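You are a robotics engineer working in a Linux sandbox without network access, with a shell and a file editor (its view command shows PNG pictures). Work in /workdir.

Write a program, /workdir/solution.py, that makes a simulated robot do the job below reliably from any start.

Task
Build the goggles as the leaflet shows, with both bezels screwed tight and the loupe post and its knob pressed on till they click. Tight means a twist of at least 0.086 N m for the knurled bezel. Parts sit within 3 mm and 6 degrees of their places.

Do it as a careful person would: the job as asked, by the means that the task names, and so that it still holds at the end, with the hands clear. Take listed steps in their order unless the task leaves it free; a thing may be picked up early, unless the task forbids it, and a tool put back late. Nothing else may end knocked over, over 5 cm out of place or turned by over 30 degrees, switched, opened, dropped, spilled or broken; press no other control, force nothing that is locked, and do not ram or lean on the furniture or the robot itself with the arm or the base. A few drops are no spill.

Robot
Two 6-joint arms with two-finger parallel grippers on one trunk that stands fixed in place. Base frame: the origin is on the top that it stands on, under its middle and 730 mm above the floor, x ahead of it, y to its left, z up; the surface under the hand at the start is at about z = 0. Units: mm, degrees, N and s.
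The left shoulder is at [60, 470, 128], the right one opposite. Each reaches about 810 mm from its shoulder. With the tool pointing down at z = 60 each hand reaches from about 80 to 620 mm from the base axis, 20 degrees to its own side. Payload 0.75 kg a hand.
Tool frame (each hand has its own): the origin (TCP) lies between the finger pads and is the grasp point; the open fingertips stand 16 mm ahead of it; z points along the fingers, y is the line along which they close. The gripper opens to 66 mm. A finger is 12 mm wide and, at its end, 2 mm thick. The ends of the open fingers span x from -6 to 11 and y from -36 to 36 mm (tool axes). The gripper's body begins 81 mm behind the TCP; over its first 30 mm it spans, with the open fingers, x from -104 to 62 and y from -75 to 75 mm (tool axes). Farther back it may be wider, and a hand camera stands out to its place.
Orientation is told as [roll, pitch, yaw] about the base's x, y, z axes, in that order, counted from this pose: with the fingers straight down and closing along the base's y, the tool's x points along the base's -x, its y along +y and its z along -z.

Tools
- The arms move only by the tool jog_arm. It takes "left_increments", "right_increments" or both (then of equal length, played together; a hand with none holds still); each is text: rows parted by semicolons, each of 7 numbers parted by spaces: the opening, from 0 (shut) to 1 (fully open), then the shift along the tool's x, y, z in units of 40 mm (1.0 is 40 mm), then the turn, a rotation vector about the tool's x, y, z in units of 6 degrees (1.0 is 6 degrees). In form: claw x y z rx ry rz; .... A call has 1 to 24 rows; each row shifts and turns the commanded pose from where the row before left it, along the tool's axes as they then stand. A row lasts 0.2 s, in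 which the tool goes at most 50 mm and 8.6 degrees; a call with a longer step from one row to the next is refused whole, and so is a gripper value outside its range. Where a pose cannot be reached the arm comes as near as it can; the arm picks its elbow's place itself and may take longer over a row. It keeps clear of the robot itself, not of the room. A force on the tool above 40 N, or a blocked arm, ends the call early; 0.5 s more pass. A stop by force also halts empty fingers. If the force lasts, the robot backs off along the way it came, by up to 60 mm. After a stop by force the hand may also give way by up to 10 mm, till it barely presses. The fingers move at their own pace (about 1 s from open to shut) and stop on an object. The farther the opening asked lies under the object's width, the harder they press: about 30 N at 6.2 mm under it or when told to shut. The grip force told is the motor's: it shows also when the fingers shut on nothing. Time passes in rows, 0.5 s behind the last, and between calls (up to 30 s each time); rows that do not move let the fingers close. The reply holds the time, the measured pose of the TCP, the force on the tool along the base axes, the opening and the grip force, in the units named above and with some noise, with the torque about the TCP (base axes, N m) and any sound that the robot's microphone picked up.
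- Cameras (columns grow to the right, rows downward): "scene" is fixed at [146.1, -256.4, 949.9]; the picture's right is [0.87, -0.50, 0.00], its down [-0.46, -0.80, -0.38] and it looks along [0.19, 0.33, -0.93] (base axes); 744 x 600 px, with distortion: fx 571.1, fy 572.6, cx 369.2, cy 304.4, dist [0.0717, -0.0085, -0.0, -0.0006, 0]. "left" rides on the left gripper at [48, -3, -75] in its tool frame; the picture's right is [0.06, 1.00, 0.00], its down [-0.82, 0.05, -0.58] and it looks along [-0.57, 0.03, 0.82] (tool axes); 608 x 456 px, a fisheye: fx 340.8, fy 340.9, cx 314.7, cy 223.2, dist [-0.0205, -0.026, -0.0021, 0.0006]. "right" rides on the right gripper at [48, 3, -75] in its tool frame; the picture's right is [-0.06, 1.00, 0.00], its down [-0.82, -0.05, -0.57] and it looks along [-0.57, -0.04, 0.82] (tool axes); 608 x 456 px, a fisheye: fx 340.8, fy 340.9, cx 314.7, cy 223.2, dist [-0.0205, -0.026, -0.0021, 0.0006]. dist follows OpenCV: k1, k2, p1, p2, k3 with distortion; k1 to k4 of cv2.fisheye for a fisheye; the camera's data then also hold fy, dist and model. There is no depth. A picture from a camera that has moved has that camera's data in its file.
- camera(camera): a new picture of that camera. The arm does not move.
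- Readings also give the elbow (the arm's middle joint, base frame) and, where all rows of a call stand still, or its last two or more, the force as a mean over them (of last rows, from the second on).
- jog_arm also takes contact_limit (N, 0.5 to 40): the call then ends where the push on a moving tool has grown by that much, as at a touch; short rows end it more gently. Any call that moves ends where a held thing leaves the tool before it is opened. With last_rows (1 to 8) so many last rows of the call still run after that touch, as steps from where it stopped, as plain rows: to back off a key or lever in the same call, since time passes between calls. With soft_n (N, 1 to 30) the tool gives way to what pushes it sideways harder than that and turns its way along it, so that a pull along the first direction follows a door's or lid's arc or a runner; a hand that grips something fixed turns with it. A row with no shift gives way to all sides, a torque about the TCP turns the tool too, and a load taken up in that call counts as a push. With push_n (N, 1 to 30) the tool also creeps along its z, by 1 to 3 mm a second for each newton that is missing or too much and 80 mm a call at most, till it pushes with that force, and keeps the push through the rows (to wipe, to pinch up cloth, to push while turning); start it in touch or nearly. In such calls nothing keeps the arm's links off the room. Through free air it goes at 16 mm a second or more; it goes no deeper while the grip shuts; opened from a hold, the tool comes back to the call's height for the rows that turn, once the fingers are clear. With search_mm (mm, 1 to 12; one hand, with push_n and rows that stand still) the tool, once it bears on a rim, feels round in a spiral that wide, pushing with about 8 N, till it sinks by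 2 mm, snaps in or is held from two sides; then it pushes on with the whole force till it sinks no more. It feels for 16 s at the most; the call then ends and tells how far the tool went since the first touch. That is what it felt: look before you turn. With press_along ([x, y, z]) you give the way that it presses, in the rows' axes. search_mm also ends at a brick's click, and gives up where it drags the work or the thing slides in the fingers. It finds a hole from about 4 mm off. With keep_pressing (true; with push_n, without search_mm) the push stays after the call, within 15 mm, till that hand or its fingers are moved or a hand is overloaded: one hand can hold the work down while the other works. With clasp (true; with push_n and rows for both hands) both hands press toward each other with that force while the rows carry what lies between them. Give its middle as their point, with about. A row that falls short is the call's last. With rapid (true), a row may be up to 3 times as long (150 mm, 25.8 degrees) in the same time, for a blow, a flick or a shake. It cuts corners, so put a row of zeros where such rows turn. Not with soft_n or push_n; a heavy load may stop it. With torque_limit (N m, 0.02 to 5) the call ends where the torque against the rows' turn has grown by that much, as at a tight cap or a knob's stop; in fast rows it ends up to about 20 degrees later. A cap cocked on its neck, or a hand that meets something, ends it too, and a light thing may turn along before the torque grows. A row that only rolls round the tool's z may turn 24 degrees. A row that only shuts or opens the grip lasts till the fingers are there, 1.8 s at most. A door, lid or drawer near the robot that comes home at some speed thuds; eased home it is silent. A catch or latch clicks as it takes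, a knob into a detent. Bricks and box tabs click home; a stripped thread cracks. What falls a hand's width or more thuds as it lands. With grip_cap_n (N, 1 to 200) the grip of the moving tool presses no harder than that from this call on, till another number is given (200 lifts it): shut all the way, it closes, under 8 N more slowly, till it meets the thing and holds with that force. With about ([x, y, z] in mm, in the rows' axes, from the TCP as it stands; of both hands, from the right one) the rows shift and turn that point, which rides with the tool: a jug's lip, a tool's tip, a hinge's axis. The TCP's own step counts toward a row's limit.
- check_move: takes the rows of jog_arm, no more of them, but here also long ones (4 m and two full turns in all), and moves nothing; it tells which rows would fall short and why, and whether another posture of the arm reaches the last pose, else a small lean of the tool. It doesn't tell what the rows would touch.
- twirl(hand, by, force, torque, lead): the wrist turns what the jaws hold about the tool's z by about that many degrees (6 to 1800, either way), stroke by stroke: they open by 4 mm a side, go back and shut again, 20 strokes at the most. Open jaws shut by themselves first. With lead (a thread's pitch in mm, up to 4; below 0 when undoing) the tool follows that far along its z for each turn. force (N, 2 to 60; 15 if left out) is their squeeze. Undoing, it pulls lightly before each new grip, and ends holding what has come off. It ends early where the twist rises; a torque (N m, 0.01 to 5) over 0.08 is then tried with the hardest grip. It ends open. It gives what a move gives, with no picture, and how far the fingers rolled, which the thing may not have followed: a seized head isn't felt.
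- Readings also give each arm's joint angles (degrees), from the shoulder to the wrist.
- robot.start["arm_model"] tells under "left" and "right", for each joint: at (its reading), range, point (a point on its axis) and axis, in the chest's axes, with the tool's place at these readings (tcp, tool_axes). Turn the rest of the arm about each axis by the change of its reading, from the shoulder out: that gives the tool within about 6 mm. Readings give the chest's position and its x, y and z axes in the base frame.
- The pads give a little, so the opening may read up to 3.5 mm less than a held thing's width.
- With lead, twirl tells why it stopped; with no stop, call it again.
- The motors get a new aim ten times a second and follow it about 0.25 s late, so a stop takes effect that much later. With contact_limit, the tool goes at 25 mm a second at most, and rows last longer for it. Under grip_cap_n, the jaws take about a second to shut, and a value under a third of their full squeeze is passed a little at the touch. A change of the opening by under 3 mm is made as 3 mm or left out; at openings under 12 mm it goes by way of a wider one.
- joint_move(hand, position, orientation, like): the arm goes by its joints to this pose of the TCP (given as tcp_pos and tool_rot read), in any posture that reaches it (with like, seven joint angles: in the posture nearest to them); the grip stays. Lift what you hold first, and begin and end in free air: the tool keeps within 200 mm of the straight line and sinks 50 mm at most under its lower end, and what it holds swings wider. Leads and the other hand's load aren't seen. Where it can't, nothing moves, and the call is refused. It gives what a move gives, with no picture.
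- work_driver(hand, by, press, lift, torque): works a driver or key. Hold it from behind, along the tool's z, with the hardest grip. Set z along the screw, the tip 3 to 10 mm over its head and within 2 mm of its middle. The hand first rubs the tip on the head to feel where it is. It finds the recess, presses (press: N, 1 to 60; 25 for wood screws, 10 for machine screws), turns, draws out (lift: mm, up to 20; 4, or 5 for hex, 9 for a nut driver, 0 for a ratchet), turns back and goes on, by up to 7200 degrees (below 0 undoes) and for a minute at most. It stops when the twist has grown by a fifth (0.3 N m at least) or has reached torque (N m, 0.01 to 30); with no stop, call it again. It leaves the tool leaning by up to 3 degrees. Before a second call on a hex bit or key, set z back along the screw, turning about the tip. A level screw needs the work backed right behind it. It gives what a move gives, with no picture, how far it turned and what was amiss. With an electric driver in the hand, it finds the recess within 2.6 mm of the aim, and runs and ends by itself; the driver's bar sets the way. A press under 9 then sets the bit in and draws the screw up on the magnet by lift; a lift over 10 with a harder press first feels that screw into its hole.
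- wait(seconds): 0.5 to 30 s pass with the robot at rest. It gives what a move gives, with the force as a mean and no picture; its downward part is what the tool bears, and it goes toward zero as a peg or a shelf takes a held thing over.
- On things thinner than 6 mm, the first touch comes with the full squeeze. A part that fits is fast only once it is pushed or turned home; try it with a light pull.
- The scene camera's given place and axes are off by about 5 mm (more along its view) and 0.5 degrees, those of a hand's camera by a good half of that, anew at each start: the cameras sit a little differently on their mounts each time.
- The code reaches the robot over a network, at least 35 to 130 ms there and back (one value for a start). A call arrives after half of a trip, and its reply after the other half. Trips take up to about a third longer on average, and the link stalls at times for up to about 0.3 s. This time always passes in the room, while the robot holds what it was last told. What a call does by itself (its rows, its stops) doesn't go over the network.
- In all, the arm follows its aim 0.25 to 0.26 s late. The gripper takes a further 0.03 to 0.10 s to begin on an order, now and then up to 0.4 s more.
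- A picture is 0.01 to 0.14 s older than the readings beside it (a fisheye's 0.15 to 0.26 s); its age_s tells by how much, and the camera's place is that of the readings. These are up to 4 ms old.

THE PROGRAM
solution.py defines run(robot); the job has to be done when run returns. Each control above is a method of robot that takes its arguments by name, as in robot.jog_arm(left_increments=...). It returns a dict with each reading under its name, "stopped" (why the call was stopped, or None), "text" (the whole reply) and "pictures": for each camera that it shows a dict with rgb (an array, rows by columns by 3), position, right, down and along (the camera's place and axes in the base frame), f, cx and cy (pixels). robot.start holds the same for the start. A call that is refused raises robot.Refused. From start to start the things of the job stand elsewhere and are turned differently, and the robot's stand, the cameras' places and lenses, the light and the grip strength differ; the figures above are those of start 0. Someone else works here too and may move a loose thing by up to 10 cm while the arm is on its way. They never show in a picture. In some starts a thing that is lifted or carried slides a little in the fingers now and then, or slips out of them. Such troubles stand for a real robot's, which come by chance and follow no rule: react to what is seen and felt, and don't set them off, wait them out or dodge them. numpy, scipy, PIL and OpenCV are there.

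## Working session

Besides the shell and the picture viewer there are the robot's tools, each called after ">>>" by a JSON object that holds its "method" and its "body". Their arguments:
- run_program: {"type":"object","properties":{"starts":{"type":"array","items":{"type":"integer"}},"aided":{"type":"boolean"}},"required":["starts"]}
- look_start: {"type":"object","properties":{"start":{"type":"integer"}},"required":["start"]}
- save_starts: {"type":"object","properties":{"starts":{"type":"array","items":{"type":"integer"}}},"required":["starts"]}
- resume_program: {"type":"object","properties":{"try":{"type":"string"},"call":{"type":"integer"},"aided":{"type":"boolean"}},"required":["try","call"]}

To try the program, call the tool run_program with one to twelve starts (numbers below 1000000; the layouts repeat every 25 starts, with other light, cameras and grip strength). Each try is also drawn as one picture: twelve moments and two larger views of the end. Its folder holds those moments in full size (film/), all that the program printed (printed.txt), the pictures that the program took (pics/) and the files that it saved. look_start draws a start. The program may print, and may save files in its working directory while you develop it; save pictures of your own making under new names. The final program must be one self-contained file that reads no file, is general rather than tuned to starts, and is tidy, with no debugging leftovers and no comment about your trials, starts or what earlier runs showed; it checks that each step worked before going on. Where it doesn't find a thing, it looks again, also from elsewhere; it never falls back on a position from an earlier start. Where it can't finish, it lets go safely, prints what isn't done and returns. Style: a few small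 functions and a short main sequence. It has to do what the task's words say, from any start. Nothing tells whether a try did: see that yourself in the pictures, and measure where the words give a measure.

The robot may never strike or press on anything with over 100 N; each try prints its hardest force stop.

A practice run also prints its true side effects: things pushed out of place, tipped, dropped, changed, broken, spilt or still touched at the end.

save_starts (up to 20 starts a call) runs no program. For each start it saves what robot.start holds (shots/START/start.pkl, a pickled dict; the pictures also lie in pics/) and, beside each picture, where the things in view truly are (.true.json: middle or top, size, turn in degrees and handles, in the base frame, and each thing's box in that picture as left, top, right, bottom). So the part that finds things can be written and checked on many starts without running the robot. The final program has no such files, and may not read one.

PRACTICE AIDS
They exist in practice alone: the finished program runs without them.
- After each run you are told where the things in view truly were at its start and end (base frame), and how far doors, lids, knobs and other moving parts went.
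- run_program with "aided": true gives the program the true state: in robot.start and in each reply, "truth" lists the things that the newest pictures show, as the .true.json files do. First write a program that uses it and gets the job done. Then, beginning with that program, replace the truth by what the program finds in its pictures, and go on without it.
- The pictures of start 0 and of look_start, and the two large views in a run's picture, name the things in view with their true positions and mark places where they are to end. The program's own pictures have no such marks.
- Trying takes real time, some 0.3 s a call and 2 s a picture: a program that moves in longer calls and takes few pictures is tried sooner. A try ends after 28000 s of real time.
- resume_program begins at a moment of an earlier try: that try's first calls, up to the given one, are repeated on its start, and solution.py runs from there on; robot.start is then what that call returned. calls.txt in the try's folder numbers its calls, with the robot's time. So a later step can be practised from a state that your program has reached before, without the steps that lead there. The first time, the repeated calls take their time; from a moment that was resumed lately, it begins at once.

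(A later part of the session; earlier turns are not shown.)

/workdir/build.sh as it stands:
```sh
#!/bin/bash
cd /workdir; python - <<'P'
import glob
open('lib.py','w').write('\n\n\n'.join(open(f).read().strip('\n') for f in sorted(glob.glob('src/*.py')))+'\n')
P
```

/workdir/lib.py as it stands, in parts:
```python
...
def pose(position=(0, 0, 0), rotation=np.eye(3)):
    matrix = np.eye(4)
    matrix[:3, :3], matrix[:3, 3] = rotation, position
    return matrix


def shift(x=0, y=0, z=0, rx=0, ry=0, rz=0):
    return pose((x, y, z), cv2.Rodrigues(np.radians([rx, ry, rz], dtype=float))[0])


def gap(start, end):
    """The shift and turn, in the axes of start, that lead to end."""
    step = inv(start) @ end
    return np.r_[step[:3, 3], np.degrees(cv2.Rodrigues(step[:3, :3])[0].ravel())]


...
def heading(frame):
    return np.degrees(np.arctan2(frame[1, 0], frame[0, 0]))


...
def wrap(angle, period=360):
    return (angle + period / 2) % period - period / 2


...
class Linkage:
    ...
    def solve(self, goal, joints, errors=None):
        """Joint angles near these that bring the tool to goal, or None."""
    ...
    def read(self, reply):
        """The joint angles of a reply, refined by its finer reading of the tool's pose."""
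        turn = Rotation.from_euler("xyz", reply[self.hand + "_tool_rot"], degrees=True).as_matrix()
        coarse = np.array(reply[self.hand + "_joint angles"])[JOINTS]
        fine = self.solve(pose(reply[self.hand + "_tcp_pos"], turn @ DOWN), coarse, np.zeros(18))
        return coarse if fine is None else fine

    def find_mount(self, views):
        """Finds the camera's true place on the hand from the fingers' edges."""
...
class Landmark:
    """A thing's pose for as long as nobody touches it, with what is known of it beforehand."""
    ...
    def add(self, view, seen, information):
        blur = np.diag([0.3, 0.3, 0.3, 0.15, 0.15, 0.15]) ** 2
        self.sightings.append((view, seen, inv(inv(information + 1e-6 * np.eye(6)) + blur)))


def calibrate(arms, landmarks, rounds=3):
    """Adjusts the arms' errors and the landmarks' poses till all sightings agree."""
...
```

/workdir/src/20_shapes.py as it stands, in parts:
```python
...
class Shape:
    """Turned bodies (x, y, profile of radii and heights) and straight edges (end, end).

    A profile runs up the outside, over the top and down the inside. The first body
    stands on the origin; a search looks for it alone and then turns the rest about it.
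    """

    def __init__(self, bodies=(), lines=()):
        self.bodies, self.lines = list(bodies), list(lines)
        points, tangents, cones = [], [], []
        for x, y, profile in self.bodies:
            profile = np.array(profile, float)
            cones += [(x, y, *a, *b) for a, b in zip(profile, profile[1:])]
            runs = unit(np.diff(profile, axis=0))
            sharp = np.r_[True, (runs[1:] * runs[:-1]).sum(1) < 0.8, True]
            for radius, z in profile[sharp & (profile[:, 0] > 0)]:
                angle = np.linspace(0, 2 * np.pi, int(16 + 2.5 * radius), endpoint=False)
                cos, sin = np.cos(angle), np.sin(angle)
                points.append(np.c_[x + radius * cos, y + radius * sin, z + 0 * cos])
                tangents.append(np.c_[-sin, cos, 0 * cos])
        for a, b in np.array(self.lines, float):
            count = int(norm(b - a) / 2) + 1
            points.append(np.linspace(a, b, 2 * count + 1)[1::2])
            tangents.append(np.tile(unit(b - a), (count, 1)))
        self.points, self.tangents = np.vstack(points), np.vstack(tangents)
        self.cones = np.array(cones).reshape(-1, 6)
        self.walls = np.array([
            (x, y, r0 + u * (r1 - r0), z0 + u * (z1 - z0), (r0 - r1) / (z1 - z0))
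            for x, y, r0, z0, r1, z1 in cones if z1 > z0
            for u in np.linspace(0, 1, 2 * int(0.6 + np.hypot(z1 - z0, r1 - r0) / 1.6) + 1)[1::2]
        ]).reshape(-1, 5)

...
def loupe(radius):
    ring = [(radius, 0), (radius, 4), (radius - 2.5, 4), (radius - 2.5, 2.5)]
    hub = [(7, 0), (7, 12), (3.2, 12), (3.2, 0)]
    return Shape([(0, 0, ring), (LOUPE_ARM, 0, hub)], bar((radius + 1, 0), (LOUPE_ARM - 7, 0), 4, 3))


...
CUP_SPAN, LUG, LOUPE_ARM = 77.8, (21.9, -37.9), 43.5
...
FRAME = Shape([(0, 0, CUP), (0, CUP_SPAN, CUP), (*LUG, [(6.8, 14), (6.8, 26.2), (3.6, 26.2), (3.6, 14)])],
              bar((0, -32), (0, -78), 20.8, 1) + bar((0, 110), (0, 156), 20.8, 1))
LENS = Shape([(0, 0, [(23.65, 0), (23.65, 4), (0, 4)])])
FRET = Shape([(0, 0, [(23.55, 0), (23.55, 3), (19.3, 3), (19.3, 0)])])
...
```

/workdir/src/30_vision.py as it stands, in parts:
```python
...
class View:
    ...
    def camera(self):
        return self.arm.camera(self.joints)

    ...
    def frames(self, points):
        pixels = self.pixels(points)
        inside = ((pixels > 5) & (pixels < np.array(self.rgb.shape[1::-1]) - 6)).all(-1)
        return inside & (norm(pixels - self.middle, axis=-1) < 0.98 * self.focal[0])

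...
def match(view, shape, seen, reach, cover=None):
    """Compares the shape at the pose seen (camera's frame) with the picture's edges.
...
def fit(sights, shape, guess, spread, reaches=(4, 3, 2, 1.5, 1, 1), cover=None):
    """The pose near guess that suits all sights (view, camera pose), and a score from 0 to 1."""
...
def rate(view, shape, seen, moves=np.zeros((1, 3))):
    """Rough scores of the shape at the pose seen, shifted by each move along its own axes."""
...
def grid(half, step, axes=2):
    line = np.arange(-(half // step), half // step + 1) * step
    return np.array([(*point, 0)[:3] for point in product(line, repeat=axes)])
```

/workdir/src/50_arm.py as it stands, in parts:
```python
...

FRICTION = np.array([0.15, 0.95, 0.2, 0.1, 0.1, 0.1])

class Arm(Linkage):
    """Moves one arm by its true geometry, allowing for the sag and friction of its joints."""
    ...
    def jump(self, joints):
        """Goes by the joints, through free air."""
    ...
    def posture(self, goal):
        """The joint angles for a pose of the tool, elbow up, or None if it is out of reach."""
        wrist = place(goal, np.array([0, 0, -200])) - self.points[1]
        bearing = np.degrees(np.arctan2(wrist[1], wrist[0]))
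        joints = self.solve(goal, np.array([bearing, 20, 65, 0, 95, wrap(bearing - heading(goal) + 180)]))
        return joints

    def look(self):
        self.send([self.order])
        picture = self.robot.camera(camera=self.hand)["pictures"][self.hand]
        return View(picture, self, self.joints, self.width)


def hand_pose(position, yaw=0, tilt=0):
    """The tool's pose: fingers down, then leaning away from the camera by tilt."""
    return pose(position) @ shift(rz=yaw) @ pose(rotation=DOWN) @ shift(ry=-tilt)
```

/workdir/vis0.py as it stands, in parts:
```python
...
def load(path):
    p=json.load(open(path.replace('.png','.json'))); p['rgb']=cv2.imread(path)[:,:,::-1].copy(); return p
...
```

```bash
cd /workdir; python - <<'E'
p='src/50_arm.py';s=open(p).read()
s=s.replace('''        joints = self.solve(goal, np.array([bearing, 20, 65, 0, 95, wrap(bearing - heading(goal) + 180)]))
        return joints
''','''        roll = bearing - heading(goal) + 180
        if norm(wrist) > REACH:
            return None
        joints = self.solve(goal, np.array([-self.side * bearing, 20, 65, 0, 90, -self.side * roll]))
        if joints is None or (abs(wrap(joints) - self.limits.mean(1)) > np.ptp(self.limits, axis=1) / 2 - 8).any():
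            return None
        return wrap(joints)
''').replace('FRICTION = ','REACH = 598\nFRICTION = ')
open(p,'w').write(s)
E
./build.sh
cat >> dev.py <<'E'
class Rec:
    """robot proxy that records calls"""
    def __init__(s,robot,n0=0): s._r=robot;s.start=robot.start;s.Refused=robot.Refused;s.log=[];s.n=n0
    def __getattr__(s,k):
        f=getattr(s._r,k)
        def g(**kw):
            r=f(**kw);s.n+=1;s.log.append((k,kw,pack(r)));return r
        return g
    def dump(s,path='calls.pkl'): pickle.dump((pack(s.start),s.log),open(path,'wb'))
def pack(r):
    r={k:v for k,v in r.items() if k not in('left','right','scene')}
    if r.get('pictures'): r['pictures']={h:{**p,'rgb':cv2.imencode('.png',p['rgb'])[1]} for h,p in r['pictures'].items()}
    return r
def unpack(r):
    if r.get('pictures'): r={**r,'pictures':{h:{**p,'rgb':cv2.imdecode(p['rgb'],1)} for h,p in r['pictures'].items()}}
    return r
class Replay:
    class Refused(Exception): pass
    def __init__(s,path): st,s.log=pickle.load(open(path,'rb'));s.start=unpack(st);s.n=0
    def __getattr__(s,k):
        def g(**kw):
            if s.n>=len(s.log) or s.log[s.n][0]!=k: raise EOFError('replay ends at %d'%s.n)
            s.n+=1;return unpack(s.log[s.n-1][2])
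        return g
def truth(n):
    T={}
    for c in ['scene','left','right']:
        for t in json.load(open(f'/workdir/shots/{n%25}/pics/000_{c}.true.json'))['things']:
            if 'size' in t: T[t['name'],tuple(t['centre'])]=t
    return list(T.values())
E
cat > collect.py <<'E'
from dev import *
S=[(290,60,190,10,0),(330,100,170,85,0),(390,115,200,45,5),(350,110,230,-55,-5),(350,240,230,0,-5),(260,90,230,-90,-10),(150,200,240,0,-15),(240,110,220,140,0)]
def collect(robot):
    A=[Arm(robot,h) for h in('left','right')];V=[]
    park=lambda a:a.jump(a.posture(hand_pose((230,400*a.side,250),-30*a.side)))
    park(A[0])
    for a in A[::-1]:
        for x,y,z,yaw,t in S:
            a.jump(a.posture(hand_pose((x,50+a.side*y,z),-a.side*yaw,t)));V.append(a.look())
        park(a)
    return A,V
E
cat > solution.py <<'E'
import sys; sys.path.insert(0,'/workdir')
from collect import *
def run(robot):
    r=Rec(robot);collect(r);r.dump()
E
python - <<'E'
from collect import *
s=pickle.load(open('shots/0/start.pkl','rb'))
class R: start=s
for h in('left','right'):
    a=Arm(R,h)
    for x,y,z,yaw,t in S: print(a.posture(hand_pose((x,50+a.side*y,z),-a.side*yaw,t)))
E
```

```text
[57.42 13.42 79.67  0.03 86.94 47.38]
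[ 49.85  12.1   85.38  -0.03  82.55 -35.19]
[42.65 14.32 76.61  0.2  84.11 -2.4 ]
[44.57 12.25 73.83  4.98 93.06 99.84]
[30.34 -0.65 90.57  2.55 94.42 30.39]
[ 55.88  -0.58  90.93   5.68  81.34 145.39]
[ 57.2  -18.44 108.14  12.74  98.37  58.13]
[ 59.87  -0.22  91.82  -0.05  88.39 -80.17]
[63.44 34.27 46.63  0.04 99.13 53.4 ]
[ 57.27  29.53  58.53  -0.02  91.99 -27.77]
[51.03 31.9  48.92 -0.52 94.26  5.93]
[ 52.85  31.13  44.37   4.93 102.9  108.97]
[42.33 11.15 75.37  3.43 97.21 42.61]
[ 63.19  16.96  67.45   4.52  86.61 153.23]
[66.12 -1.81 91.18 13.83 96.64 66.96]
[ 66.32  17.93  67.33  -0.04  94.75 -73.73]
```

>>> {"method": "run_program", "body": {"starts": [0,1,3,4,5,7,10,13,18,20,21,23]}}

```text
start 0: the program ran to its end; ended at 53 s after 51 calls; force stops 0; side effects: none; picture: runs/013_start0/film.png
truly, at the start (base frame, mm): goggle frame middle [325.0, 50.0, 27.0], turned -90.0 degrees; green lens middle [350.0, -165.0, 21.0], turned -90.0 degrees; orange lens middle [415.0, 220.0, 21.0], turned -90.0 degrees; copper cog fret middle [415.0, -110.0, 21.0], turned -90.0 degrees; silver cross fret middle [350.0, 265.0, 21.0], turned -90.0 degrees; large loupe middle [436.0, 65.0, 15.0], turned -70.0 degrees; small loupe middle [484.0, 271.0, 15.0], turned -150.0 degrees; knurled bezel middle [193.0, 255.0, 12.0], turned -153.0 degrees; knurled bezel middle [209.0, -144.0, 15.0], turned 116.0 degrees; loupe post middle [440.0, -35.0, 40.0], turned -90.0 degrees; copper knob middle [452.0, -202.0, 17.0], turned 168.0 degrees; beige project board middle [370.0, 50.0, 10.0], turned -90.0 degrees; goggles leaflet middle [646.0, 49.0, 133.0], turned -89.0 degrees
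truly, at the end (base frame, mm): goggle frame middle [325.0, 50.0, 27.0], turned -90.0 degrees; green lens middle [350.0, -165.0, 21.0], turned -90.0 degrees; orange lens middle [415.0, 220.0, 21.0], turned -90.0 degrees; copper cog fret middle [415.0, -110.0, 21.0], turned -90.0 degrees; silver cross fret middle [350.0, 265.0, 21.0], turned -90.0 degrees; large loupe middle [436.0, 65.0, 15.0], turned -70.0 degrees; small loupe middle [484.0, 271.0, 15.0], turned -150.0 degrees; knurled bezel middle [193.0, 255.0, 12.0], turned -153.0 degrees; knurled bezel middle [209.0, -144.0, 15.0], turned 116.0 degrees; loupe post middle [440.0, -35.0, 40.0], turned -90.0 degrees; copper knob middle [452.0, -202.0, 17.0], turned 168.0 degrees

start 1: the program ran to its end; ended at 50 s after 51 calls; force stops 0; side effects: none; picture: runs/013_start1/film.png
truly, at the start (base frame, mm): goggle frame middle [325.0, 50.0, 27.0], turned -90.0 degrees; green lens middle [350.0, -165.0, 21.0], turned -90.0 degrees; orange lens middle [415.0, 220.0, 21.0], turned -90.0 degrees; copper cog fret middle [415.0, -110.0, 21.0], turned -90.0 degrees; silver cross fret middle [350.0, 265.0, 21.0], turned -90.0 degrees; large loupe middle [436.0, 65.0, 15.0], turned -70.0 degrees; small loupe middle [444.0, 292.0, 15.0], turned 11.0 degrees; knurled bezel middle [77.0, 150.0, 6.0], turned -73.0 degrees; knurled bezel middle [259.0, -207.0, 15.0], turned 50.0 degrees; loupe post middle [440.0, -35.0, 40.0], turned -90.0 degrees; copper knob middle [211.0, -118.0, 17.0], turned -135.0 degrees; beige project board middle [370.0, 50.0, 10.0], turned -90.0 degrees; goggles leaflet middle [642.0, 69.0, 133.0], turned -90.0 degrees
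truly, at the end (base frame, mm): goggle frame middle [325.0, 50.0, 27.0], turned -90.0 degrees; green lens middle [350.0, -165.0, 21.0], turned -90.0 degrees; orange lens middle [415.0, 220.0, 21.0], turned -90.0 degrees; copper cog fret middle [415.0, -110.0, 21.0], turned -90.0 degrees; silver cross fret middle [350.0, 265.0, 21.0], turned -90.0 degrees; large loupe middle [436.0, 65.0, 15.0], turned -70.0 degrees; small loupe middle [444.0, 292.0, 15.0], turned 11.0 degrees; knurled bezel middle [77.0, 150.0, 6.0], turned -73.0 degrees; knurled bezel middle [259.0, -207.0, 15.0], turned 50.0 degrees; loupe post middle [440.0, -35.0, 40.0], turned -90.0 degrees; copper knob middle [211.0, -118.0, 17.0], turned -135.0 degrees

start 3: the program ran to its end; ended at 49 s after 51 calls; force stops 0; side effects: none; picture: runs/013_start3/film.png
truly, at the start (base frame, mm): goggle frame middle [325.0, 33.0, 27.0], turned -90.0 degrees; green lens middle [350.0, -182.0, 21.0], turned -90.0 degrees; orange lens middle [415.0, 203.0, 21.0], turned -90.0 degrees; copper cog fret middle [415.0, -127.0, 21.0], turned -90.0 degrees; silver cross fret middle [350.0, 248.0, 21.0], turned -90.0 degrees; large loupe middle [449.0, 49.0, 15.0], turned -74.0 degrees; small loupe middle [331.0, 322.0, 15.0], turned -77.0 degrees; knurled bezel middle [250.0, 250.0, 15.0], turned 171.0 degrees; knurled bezel middle [130.0, -92.0, 6.0], turned 135.0 degrees; loupe post middle [440.0, -52.0, 40.0], turned -90.0 degrees; copper knob middle [244.0, -211.0, 17.0], turned -10.0 degrees; beige project board middle [370.0, 33.0, 10.0], turned -90.0 degrees; goggles leaflet middle [648.0, 30.0, 133.0], turned -89.0 degrees
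truly, at the end (base frame, mm): goggle frame middle [325.0, 33.0, 27.0], turned -90.0 degrees; green lens middle [350.0, -182.0, 21.0], turned -90.0 degrees; orange lens middle [415.0, 203.0, 21.0], turned -90.0 degrees; copper cog fret middle [415.0, -127.0, 21.0], turned -90.0 degrees; silver cross fret middle [350.0, 248.0, 21.0], turned -90.0 degrees; large loupe middle [449.0, 49.0, 15.0], turned -74.0 degrees; small loupe middle [331.0, 322.0, 15.0], turned -77.0 degrees; knurled bezel middle [250.0, 250.0, 15.0], turned 171.0 degrees; knurled bezel middle [130.0, -92.0, 6.0], turned 135.0 degrees; loupe post middle [440.0, -52.0, 40.0], turned -90.0 degrees; copper knob middle [244.0, -211.0, 17.0], turned -10.0 degrees

start 4: the program ran to its end; ended at 48 s after 51 calls; force stops 0; side effects: none; picture: runs/013_start4/film.png
truly, at the start (base frame, mm): goggle frame middle [325.0, 50.0, 27.0], turned -90.0 degrees; green lens middle [350.0, -165.0, 21.0], turned -90.0 degrees; orange lens middle [415.0, 220.0, 21.0], turned -90.0 degrees; copper cog fret middle [415.0, -110.0, 21.0], turned -90.0 degrees; silver cross fret middle [350.0, 265.0, 21.0], turned -90.0 degrees; large loupe middle [436.0, 65.0, 15.0], turned -70.0 degrees; small loupe middle [509.0, 184.0, 15.0], turned -101.0 degrees; knurled bezel middle [196.0, 249.0, 13.0], turned -38.0 degrees; knurled bezel middle [203.0, -181.0, 15.0], turned -42.0 degrees; loupe post middle [440.0, -35.0, 40.0], turned -90.0 degrees; copper knob middle [302.0, -230.0, 17.0], turned -104.0 degrees; beige project board middle [370.0, 50.0, 10.0], turned -90.0 degrees; goggles leaflet middle [644.0, 109.0, 133.0], turned -91.0 degrees
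truly, at the end (base frame, mm): goggle frame middle [325.0, 50.0, 27.0], turned -90.0 degrees; green lens middle [350.0, -165.0, 21.0], turned -90.0 degrees; orange lens middle [415.0, 220.0, 21.0], turned -90.0 degrees; copper cog fret middle [415.0, -110.0, 21.0], turned -90.0 degrees; silver cross fret middle [350.0, 265.0, 21.0], turned -90.0 degrees; large loupe middle [436.0, 65.0, 15.0], turned -70.0 degrees; small loupe middle [509.0, 184.0, 15.0], turned -101.0 degrees; knurled bezel middle [196.0, 249.0, 13.0], turned -38.0 degrees; knurled bezel middle [203.0, -181.0, 15.0], turned -42.0 degrees; loupe post middle [440.0, -35.0, 40.0], turned -90.0 degrees; copper knob middle [302.0, -230.0, 17.0], turned -104.0 degrees

start 5: the program ran to its end; ended at 49 s after 51 calls; force stops 0; side effects: none; picture: runs/013_start5/film.png
truly, at the start (base frame, mm): goggle frame middle [325.0, 50.0, 27.0], turned -90.0 degrees; green lens middle [350.0, -165.0, 21.0], turned -90.0 degrees; orange lens middle [415.0, 220.0, 21.0], turned -90.0 degrees; copper cog fret middle [415.0, -110.0, 21.0], turned -90.0 degrees; silver cross fret middle [350.0, 265.0, 21.0], turned -90.0 degrees; large loupe middle [436.0, 65.0, 15.0], turned -70.0 degrees; small loupe middle [473.0, 191.0, 15.0], turned 102.0 degrees; knurled bezel middle [192.0, 248.0, 12.0], turned 109.0 degrees; knurled bezel middle [182.0, -125.0, 11.0], turned 104.0 degrees; loupe post middle [440.0, -35.0, 40.0], turned -90.0 degrees; copper knob middle [488.0, 37.0, 17.0], turned 97.0 degrees; beige project board middle [370.0, 50.0, 10.0], turned -90.0 degrees; goggles leaflet middle [640.0, 50.0, 133.0], turned -90.0 degrees
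truly, at the end (base frame, mm): goggle frame middle [325.0, 50.0, 27.0], turned -90.0 degrees; green lens middle [350.0, -165.0, 21.0], turned -90.0 degrees; orange lens middle [415.0, 220.0, 21.0], turned -90.0 degrees; copper cog fret middle [415.0, -110.0, 21.0], turned -90.0 degrees; silver cross fret middle [350.0, 265.0, 21.0], turned -90.0 degrees; large loupe middle [436.0, 65.0, 15.0], turned -70.0 degrees; small loupe middle [473.0, 191.0, 15.0], turned 102.0 degrees; knurled bezel middle [192.0, 248.0, 12.0], turned 109.0 degrees; knurled bezel middle [182.0, -125.0, 11.0], turned 104.0 degrees; loupe post middle [440.0, -35.0, 40.0], turned -90.0 degrees; copper knob middle [488.0, 37.0, 17.0], turned 97.0 degrees

start 7: the program ran to its end; ended at 47 s after 51 calls; force stops 0; side effects: none; picture: runs/013_start7/film.png
truly, at the start (base frame, mm): goggle frame middle [325.0, 50.0, 27.0], turned -90.0 degrees; green lens middle [350.0, -165.0, 21.0], turned -90.0 degrees; orange lens middle [415.0, 220.0, 21.0], turned -90.0 degrees; copper cog fret middle [415.0, -110.0, 21.0], turned -90.0 degrees; silver cross fret middle [350.0, 265.0, 21.0], turned -90.0 degrees; large loupe middle [447.0, 50.0, 15.0], turned 55.0 degrees; small loupe middle [495.0, 222.0, 15.0], turned 165.0 degrees; knurled bezel middle [100.0, 117.0, 6.0], turned -21.0 degrees; knurled bezel middle [242.0, -172.0, 15.0], turned 119.0 degrees; loupe post middle [440.0, -35.0, 40.0], turned -90.0 degrees; copper knob middle [505.0, 136.0, 17.0], turned -154.0 degrees; beige project board middle [370.0, 50.0, 10.0], turned -90.0 degrees; light switch rocker middle [736.0, 450.0, 463.0], turned to 7.0 degrees (shut -7.0, open 7.0); goggles leaflet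 middle [640.0, 50.0, 133.0], turned -90.0 degrees
truly, at the end (base frame, mm): goggle frame middle [325.0, 50.0, 27.0], turned -90.0 degrees; green lens middle [350.0, -165.0, 21.0], turned -90.0 degrees; orange lens middle [415.0, 220.0, 21.0], turned -90.0 degrees; copper cog fret middle [415.0, -110.0, 21.0], turned -90.0 degrees; silver cross fret middle [350.0, 265.0, 21.0], turned -90.0 degrees; large loupe middle [447.0, 50.0, 15.0], turned 55.0 degrees; small loupe middle [495.0, 222.0, 15.0], turned 165.0 degrees; knurled bezel middle [100.0, 117.0, 6.0], turned -21.0 degrees; knurled bezel middle [242.0, -172.0, 15.0], turned 119.0 degrees; loupe post middle [440.0, -35.0, 40.0], turned -90.0 degrees; copper knob middle [505.0, 136.0, 17.0], turned -154.0 degrees
truly, parts that move: light switch rocker turns from -7 (shut) to 7 (open) degrees: 7 at the start, 7 to 7 on the way, 7 at the end

start 10: the program ran to its end; ended at 48 s after 51 calls; force stops 0; side effects: none; picture: runs/013_start10/film.png
truly, at the start (base frame, mm): goggle frame middle [325.0, 50.0, 27.0], turned -90.0 degrees; green lens middle [350.0, -165.0, 21.0], turned -90.0 degrees; orange lens middle [415.0, 220.0, 21.0], turned -90.0 degrees; copper cog fret middle [415.0, -110.0, 21.0], turned -90.0 degrees; silver cross fret middle [350.0, 265.0, 21.0], turned -90.0 degrees; large loupe middle [436.0, 65.0, 15.0], turned -70.0 degrees; small loupe middle [332.0, 357.0, 15.0], turned -105.0 degrees; knurled bezel middle [242.0, 266.0, 15.0], turned 136.0 degrees; knurled bezel middle [482.0, -198.0, 15.0], turned -99.0 degrees; loupe post middle [440.0, -35.0, 40.0], turned -90.0 degrees; copper knob middle [495.0, -40.0, 17.0], turned 54.0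 degrees; beige project board middle [370.0, 50.0, 10.0], turned -90.0 degrees; goggles leaflet middle [640.0, 50.0, 133.0], turned -90.0 degrees
truly, at the end (base frame, mm): goggle frame middle [325.0, 50.0, 27.0], turned -90.0 degrees; green lens middle [350.0, -165.0, 21.0], turned -90.0 degrees; orange lens middle [415.0, 220.0, 21.0], turned -90.0 degrees; copper cog fret middle [415.0, -110.0, 21.0], turned -90.0 degrees; silver cross fret middle [350.0, 265.0, 21.0], turned -90.0 degrees; large loupe middle [436.0, 65.0, 15.0], turned -70.0 degrees; small loupe middle [332.0, 357.0, 15.0], turned -105.0 degrees; knurled bezel middle [242.0, 266.0, 15.0], turned 136.0 degrees; knurled bezel middle [482.0, -198.0, 15.0], turned -99.0 degrees; loupe post middle [440.0, -35.0, 40.0], turned -90.0 degrees; copper knob middle [495.0, -40.0, 17.0], turned 54.0 degrees

start 13: the program ran to its end; ended at 48 s after 51 calls; force stops 0; side effects: none; picture: runs/013_start13/film.png
truly, at the start (base frame, mm): goggle frame middle [325.0, 50.0, 27.0], turned -90.0 degrees; green lens middle [350.0, -165.0, 21.0], turned -90.0 degrees; orange lens middle [415.0, 220.0, 21.0], turned -90.0 degrees; copper cog fret middle [415.0, -110.0, 21.0], turned -90.0 degrees; silver cross fret middle [350.0, 265.0, 21.0], turned -90.0 degrees; large loupe middle [436.0, 65.0, 15.0], turned -70.0 degrees; small loupe middle [497.0, -133.0, 15.0], turned -8.0 degrees; knurled bezel middle [218.0, 236.0, 15.0], turned 1.0 degrees; knurled bezel middle [197.0, -129.0, 13.0], turned -68.0 degrees; loupe post middle [440.0, -35.0, 40.0], turned -90.0 degrees; copper knob middle [500.0, 169.0, 17.0], turned -144.0 degrees; beige project board middle [370.0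, 50.0, 10.0], turned -90.0 degrees; goggles leaflet middle [640.0, 50.0, 133.0], turned -90.0 degrees
truly, at the end (base frame, mm): goggle frame middle [325.0, 50.0, 27.0], turned -90.0 degrees; green lens middle [350.0, -165.0, 21.0], turned -90.0 degrees; orange lens middle [415.0, 220.0, 21.0], turned -90.0 degrees; copper cog fret middle [415.0, -110.0, 21.0], turned -90.0 degrees; silver cross fret middle [350.0, 265.0, 21.0], turned -90.0 degrees; large loupe middle [436.0, 65.0, 15.0], turned -70.0 degrees; small loupe middle [497.0, -133.0, 15.0], turned -8.0 degrees; knurled bezel middle [218.0, 236.0, 15.0], turned 1.0 degrees; knurled bezel middle [197.0, -129.0, 13.0], turned -68.0 degrees; loupe post middle [440.0, -35.0, 40.0], turned -90.0 degrees; copper knob middle [500.0, 169.0, 17.0], turned -144.0 degrees

start 18: the program ran to its end; ended at 53 s after 51 calls; force stops 0; side effects: none; picture: runs/013_start18/film.png
truly, at the start (base frame, mm): goggle frame middle [325.0, 50.0, 27.0], turned -90.0 degrees; green lens middle [350.0, -165.0, 21.0], turned -90.0 degrees; orange lens middle [415.0, 220.0, 21.0], turned -90.0 degrees; copper cog fret middle [415.0, -110.0, 21.0], turned -90.0 degrees; silver cross fret middle [350.0, 265.0, 21.0], turned -90.0 degrees; large loupe middle [471.0, 57.0, 15.0], turned 38.0 degrees; small loupe middle [315.0, 346.0, 15.0], turned -35.0 degrees; knurled bezel middle [218.0, 263.0, 15.0], turned -88.0 degrees; knurled bezel middle [251.0, -215.0, 15.0], turned 0.0 degrees; loupe post middle [440.0, -35.0, 40.0], turned -90.0 degrees; copper knob middle [410.0, -30.0, 17.0], turned -174.0 degrees; beige project board middle [370.0, 50.0, 10.0], turned -90.0 degrees; goggles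 leaflet middle [644.0, 15.0, 133.0], turned -90.0 degrees
truly, at the end (base frame, mm): goggle frame middle [325.0, 50.0, 27.0], turned -90.0 degrees; green lens middle [350.0, -165.0, 21.0], turned -90.0 degrees; orange lens middle [415.0, 220.0, 21.0], turned -90.0 degrees; copper cog fret middle [415.0, -110.0, 21.0], turned -90.0 degrees; silver cross fret middle [350.0, 265.0, 21.0], turned -90.0 degrees; large loupe middle [471.0, 57.0, 15.0], turned 38.0 degrees; small loupe middle [315.0, 346.0, 15.0], turned -35.0 degrees; knurled bezel middle [218.0, 263.0, 15.0], turned -88.0 degrees; knurled bezel middle [251.0, -215.0, 15.0], turned 0.0 degrees; loupe post middle [440.0, -35.0, 40.0], turned -90.0 degrees; copper knob middle [410.0, -30.0, 17.0], turned -174.0 degrees

start 20: the program ran to its end; ended at 50 s after 51 calls; force stops 0; side effects: none; picture: runs/013_start20/film.png
truly, at the start (base frame, mm): goggle frame middle [325.0, 50.0, 27.0], turned -90.0 degrees; green lens middle [350.0, -165.0, 21.0], turned -90.0 degrees; orange lens middle [415.0, 220.0, 21.0], turned -90.0 degrees; copper cog fret middle [415.0, -110.0, 21.0], turned -90.0 degrees; silver cross fret middle [350.0, 265.0, 21.0], turned -90.0 degrees; large loupe middle [459.0, 92.0, 15.0], turned 171.0 degrees; small loupe middle [495.0, 269.0, 15.0], turned -21.0 degrees; knurled bezel middle [183.0, 233.0, 11.0], turned 2.0 degrees; knurled bezel middle [229.0, -197.0, 15.0], turned -52.0 degrees; loupe post middle [440.0, -35.0, 40.0], turned -90.0 degrees; copper knob middle [303.0, -145.0, 17.0], turned 36.0 degrees; beige project board middle [370.0, 50.0, 10.0], turned -90.0 degrees; goggles leaflet middle [640.0, 50.0, 133.0], turned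 -90.0 degrees
truly, at the end (base frame, mm): goggle frame middle [325.0, 50.0, 27.0], turned -90.0 degrees; green lens middle [350.0, -165.0, 21.0], turned -90.0 degrees; orange lens middle [415.0, 220.0, 21.0], turned -90.0 degrees; copper cog fret middle [415.0, -110.0, 21.0], turned -90.0 degrees; silver cross fret middle [350.0, 265.0, 21.0], turned -90.0 degrees; large loupe middle [459.0, 92.0, 15.0], turned 171.0 degrees; small loupe middle [495.0, 269.0, 15.0], turned -21.0 degrees; knurled bezel middle [183.0, 233.0, 11.0], turned 2.0 degrees; knurled bezel middle [229.0, -197.0, 15.0], turned -52.0 degrees; loupe post middle [440.0, -35.0, 40.0], turned -90.0 degrees; copper knob middle [303.0, -145.0, 17.0], turned 36.0 degrees

start 21: the program ran to its end; ended at 50 s after 51 calls; force stops 0; side effects: none; picture: runs/013_start21/film.png
truly, at the start (base frame, mm): goggle frame middle [325.0, 50.0, 27.0], turned -90.0 degrees; green lens middle [350.0, -165.0, 21.0], turned -90.0 degrees; orange lens middle [415.0, 220.0, 21.0], turned -90.0 degrees; copper cog fret middle [415.0, -110.0, 21.0], turned -90.0 degrees; silver cross fret middle [350.0, 265.0, 21.0], turned -90.0 degrees; large loupe middle [466.0, 24.0, 15.0], turned 17.0 degrees; small loupe middle [389.0, 331.0, 15.0], turned 152.0 degrees; knurled bezel middle [272.0, 255.0, 15.0], turned 3.0 degrees; knurled bezel middle [203.0, -179.0, 15.0], turned 107.0 degrees; loupe post middle [440.0, -35.0, 40.0], turned -90.0 degrees; copper knob middle [462.0, -201.0, 17.0], turned 108.0 degrees; beige project board middle [370.0, 50.0, 10.0], turned -90.0 degrees; goggles leaflet middle [647.0, 26.0, 133.0], turned -90.0 degrees
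truly, at the end (base frame, mm): goggle frame middle [325.0, 50.0, 27.0], turned -90.0 degrees; green lens middle [350.0, -165.0, 21.0], turned -90.0 degrees; orange lens middle [415.0, 220.0, 21.0], turned -90.0 degrees; copper cog fret middle [415.0, -110.0, 21.0], turned -90.0 degrees; silver cross fret middle [350.0, 265.0, 21.0], turned -90.0 degrees; large loupe middle [466.0, 24.0, 15.0], turned 17.0 degrees; small loupe middle [389.0, 331.0, 15.0], turned 152.0 degrees; knurled bezel middle [272.0, 255.0, 15.0], turned 3.0 degrees; knurled bezel middle [203.0, -179.0, 15.0], turned 107.0 degrees; loupe post middle [440.0, -35.0, 40.0], turned -90.0 degrees; copper knob middle [462.0, -201.0, 17.0], turned 108.0 degrees

start 23: the program ran to its end; ended at 49 s after 51 calls; force stops 0; side effects: none; picture: runs/013_start23/film.png
truly, at the start (base frame, mm): goggle frame middle [325.0, 50.0, 27.0], turned -90.0 degrees; green lens middle [350.0, -165.0, 21.0], turned -90.0 degrees; orange lens middle [415.0, 220.0, 21.0], turned -90.0 degrees; copper cog fret middle [415.0, -110.0, 21.0], turned -90.0 degrees; silver cross fret middle [350.0, 265.0, 21.0], turned -90.0 degrees; large loupe middle [447.0, 48.0, 15.0], turned 112.0 degrees; small loupe middle [383.0, 349.0, 15.0], turned -167.0 degrees; knurled bezel middle [254.0, 238.0, 15.0], turned 80.0 degrees; knurled bezel middle [262.0, -154.0, 15.0], turned 1.0 degrees; loupe post middle [440.0, -35.0, 40.0], turned -90.0 degrees; copper knob middle [469.0, -145.0, 17.0], turned 91.0 degrees; beige project board middle [370.0, 50.0, 10.0], turned -90.0 degrees; goggles leaflet middle [644.0, 47.0, 133.0], turned -90.0 degrees
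truly, at the end (base frame, mm): goggle frame middle [325.0, 50.0, 27.0], turned -90.0 degrees; green lens middle [350.0, -165.0, 21.0], turned -90.0 degrees; orange lens middle [415.0, 220.0, 21.0], turned -90.0 degrees; copper cog fret middle [415.0, -110.0, 21.0], turned -90.0 degrees; silver cross fret middle [350.0, 265.0, 21.0], turned -90.0 degrees; large loupe middle [447.0, 48.0, 15.0], turned 112.0 degrees; small loupe middle [383.0, 349.0, 15.0], turned -167.0 degrees; knurled bezel middle [254.0, 238.0, 15.0], turned 80.0 degrees; knurled bezel middle [262.0, -154.0, 15.0], turned 1.0 degrees; loupe post middle [440.0, -35.0, 40.0], turned -90.0 degrees; copper knob middle [469.0, -145.0, 17.0], turned 91.0 degrees
```

```bash
cd /workdir; ls runs
```

```text
003_start2
004_start2
005_start3
006_start2
007_start11
007_start15
007_start2
008_start15
009_start15
010_start2
011_start2
012_start2
013_start0
013_start1
013_start10
013_start13
013_start18
013_start20
013_start21
013_start23
013_start3
013_start4
013_start5
013_start7
```

```bash
cd /workdir
cat >> src/30_vision.py <<'E'


def scan(view, shape, centre, half, count):
    """The likeliest upright poses of the shape in the square about centre."""
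    to_camera, core, peaks = inv(view.camera()), Shape(shape.bodies[:1]), []
    for tile in centre + grid(half + 10, 30):
        seen = to_camera @ pose(tile)
        if norm(seen[:3, 3]) < 450 and view.frames(seen[:3, 3]):
            moves = grid(min(half, 16), norm(seen[:3, 3]) / 190)
            scores = rate(view, core, seen, moves)
            peaks.append((scores.max(), tile + moves[scores.argmax()]))
    spots = []
    for score, spot in sorted(peaks, key=lambda peak: -peak[0]):
        if score > 0.25 and len(spots) < count and all(norm(spot - other) > 10 for other in spots):
            spots.append(spot)
    return [best_turn(view, shape, pose(spot)) for spot in spots]


def best_turn(view, shape, guess):
    if not shape.period:
        return guess
    turns = [guess @ shift(rz=angle) for angle in np.arange(0, shape.period, 4)]
    to_camera, moves = inv(view.camera()), grid(1.5, 1.5)
    return max(turns, key=lambda turn: rate(view, shape, to_camera @ turn, moves).max())
E
python - <<'E'
p='src/20_shapes.py';s=open(p).read()
s=s.replace('''lines=()):
        self.bodies, self.lines = list(bodies), list(lines)''','''lines=(), period=0):
        self.bodies, self.lines, self.period = list(bodies), list(lines), period''')
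s=s.replace("0), 4, 3))","0), 4, 3), 360)").replace("20.8, 1))\n","20.8, 1), 360)\n")
s=s.replace('''and then turns the rest about it.
''','''and then turns the rest about it.
    The shape repeats after a turn by period; 0 stands for a round one.
''')
open(p,'w').write(s)
E
./build.sh
cat > boot.py <<'E'
from collect import *
KIND={'goggle frame':'FRAME','green lens':'LENS','orange lens':'LENS','copper cog fret':'FRET','silver cross fret':'FRET','large loupe':'LARGE_LOUPE','small loupe':'SMALL_LOUPE','knurled bezel':'BEZEL','loupe post':'POST','copper knob':'KNOB'}
def true_pose(t):
    c=np.array(t['centre'],float);k=KIND[t['name']];z=t['foot_top_z'][0] if not t['tilt'] else c[2]-6;T=pose((c[0],c[1],z))
    if k=='FRAME': return T@shift(rz=t['yaw']+90)@shift(y=-CUP_SPAN/2)
    if 'LOUPE' in k: return T@shift(rz=t['yaw'])@shift(x=-(t['size'][0]-t['size'][1])/2)
    return T
def sight(view,shape,guess,half,tilt=3):
    C=view.camera();key=inv(C)@guess
    if not view.frames(key[:3,3]) or norm(key[:3,3])>420: return
    mv=grid(half,norm(key[:3,3])/190);sc=rate(view,shape,key,mv)
    if sc.max()<.25: return
    T,s=fit([(view,C)],shape,guess@pose(mv[sc.argmax()]),[5,5,max(1,half/3),tilt,tilt,5])
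    I,_,w=match(view,shape,inv(C)@T,1)
    if s>.4: return inv(C)@T,I,s
def boot(d):
    n=int(d.split('start')[1]);A,V=collect(Replay(d+'/calls.pkl'))
    ms=[a.find_mount([v for v in V if v.arm is a][::2]) for a in A]
    tt=[t for t in truth(n) if t['name'] in KIND];tt.sort(key=lambda t:t['name']!='goggle frame')
    for rnd,half in enumerate((40,14,5,4)):
        M=[]
        for k,t in enumerate(tt if rnd else tt[:1]):
            sh=getattr(lib,KIND[t['name']]);tl=10 if t['tilt'] else .1
            m=Landmark(true_pose(t),[1,1,2 if t['tilt'] else .2,tl,tl,1]);M.append(m);m.name=t['name'];m.scores={}
            g=old[k].pose if rnd>1 else m.pose
            for i,v in enumerate(V):
                r=sight(v,sh,g,half,3 if rnd<2 or t['tilt'] else .5)
                if r: m.add(v,*r[:2]);m.scores[i]=r[2]
        calibrate(A,M,6);old=M
    return A,V,M,ms
if __name__=='__main__':
    from multiprocessing import Pool
    def job(d):
        t=time.time();A,V,M,ms=boot(d)
        miss=np.array([gap(m.pose,v.camera()@s) for m in M for v,s,I in m.sightings])
        out='%s mount %.2f %.2f miss %s '%(d[9:],*ms,np.median(abs(miss),0))+' '.join('%s %d:%.2f'%(m.name.split()[0][:3]+m.name.split()[-1][:2],len(m.scores),np.mean(list(m.scores.values()) or [0])) for m in M)+' %.0fs'%(time.time()-t)
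        pickle.dump(([(a.errors,a.mount) for a in A],[(m.name,m.pose,m.scores) for m in M]),open(d+'/boot.pkl','wb'));return out
    for o in Pool(2).imap(job,sorted(glob.glob('runs/013*'))): print(o)
E
export OMP_NUM_THREADS=1 OPENBLAS_NUM_THREADS=1; python boot.py
```

```text
start0 mount 0.94 0.93 miss [0.35 0.32 0.75 0.11 0.15 0.01] gogfr 11:0.79 grele 5:0.75 orale 5:0.79 copfr 6:0.77 silfr 5:0.81 larlo 11:0.70 smalo 4:0.70 knube 4:0.76 knube 5:0.70 loupo 8:0.66 copkn 3:0.69 8s
start1 mount 0.93 0.92 miss [0.28 0.34 0.52 0.14 0.12 0.02] gogfr 13:0.79 grele 6:0.80 orale 5:0.79 copfr 4:0.79 silfr 6:0.79 larlo 13:0.74 smalo 3:0.77 knube 5:0.77 knube 4:0.76 loupo 9:0.66 copkn 6:0.57 7s
start10 mount 0.93 0.93 miss [0.27 0.34 0.62 0.14 0.17 0.03] gogfr 13:0.80 grele 5:0.76 orale 6:0.73 copfr 5:0.75 silfr 5:0.81 larlo 13:0.72 smalo 4:0.71 knube 5:0.74 knube 3:0.75 loupo 9:0.68 copkn 9:0.71 8s
start13 mount 0.93 0.92 miss [0.23 0.3  0.59 0.14 0.11 0.02] gogfr 12:0.78 grele 6:0.73 orale 4:0.78 copfr 5:0.79 silfr 5:0.78 larlo 11:0.74 smalo 4:0.77 knube 5:0.72 knube 5:0.74 loupo 9:0.70 copkn 9:0.67 7s
start18 mount 0.92 0.91 miss [0.29 0.31 0.6  0.1  0.13 0.02] gogfr 11:0.80 grele 5:0.73 orale 5:0.78 copfr 6:0.79 silfr 6:0.75 larlo 10:0.73 smalo 4:0.71 knube 4:0.76 knube 5:0.75 loupo 9:0.70 copkn 10:0.67 7s
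start20 mount 0.94 0.94 miss [0.27 0.31 0.6  0.09 0.16 0.02] gogfr 11:0.80 grele 6:0.63 orale 4:0.77 copfr 7:0.75 silfr 6:0.77 larlo 10:0.69 smalo 3:0.68 knube 4:0.76 knube 5:0.75 loupo 9:0.67 copkn 7:0.73 8s
start21 mount 0.92 0.91 miss [0.31 0.38 0.78 0.17 0.17 0.01] gogfr 11:0.78 grele 5:0.75 orale 6:0.77 copfr 6:0.73 silfr 6:0.79 larlo 10:0.71 smalo 4:0.65 knube 6:0.68 knube 4:0.71 loupo 7:0.61 copkn 3:0.70 8s
start23 mount 0.93 0.91 miss [0.23 0.39 0.59 0.17 0.16 0.02] gogfr 11:0.78 grele 6:0.68 orale 4:0.78 copfr 5:0.78 silfr 6:0.73 larlo 12:0.73 smalo 4:0.68 knube 6:0.77 knube 5:0.73 loupo 9:0.68 copkn 4:0.68 8s
start3 mount 0.93 0.93 miss [0.27 0.31 0.56 0.14 0.11 0.01] gogfr 12:0.80 grele 6:0.72 orale 7:0.75 copfr 4:0.78 silfr 6:0.79 larlo 13:0.74 smalo 5:0.71 knube 6:0.74 knube 4:0.79 loupo 8:0.71 copkn 5:0.71 8s
start4 mount 0.91 0.92 miss [0.25 0.32 0.62 0.13 0.17 0.01] gogfr 12:0.79 grele 6:0.73 orale 5:0.79 copfr 5:0.80 silfr 6:0.76 larlo 12:0.74 smalo 6:0.69 knube 5:0.75 knube 5:0.68 loupo 8:0.70 copkn 4:0.70 7s
start5 mount 0.93 0.91 miss [0.23 0.33 0.55 0.11 0.13 0.02] gogfr 12:0.77 grele 5:0.68 orale 5:0.79 copfr 6:0.76 silfr 6:0.77 larlo 12:0.67 smalo 8:0.68 knube 5:0.73 knube 5:0.68 loupo 8:0.62 copkn 8:0.72 7s
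start7 mount 0.90 0.90 miss [0.32 0.32 0.73 0.16 0.15 0.01] gogfr 12:0.74 grele 6:0.71 orale 5:0.79 copfr 5:0.77 silfr 5:0.76 larlo 13:0.70 smalo 5:0.68 knube 5:0.71 knube 5:0.70 loupo 9:0.64 copkn 8:0.67 7s
```

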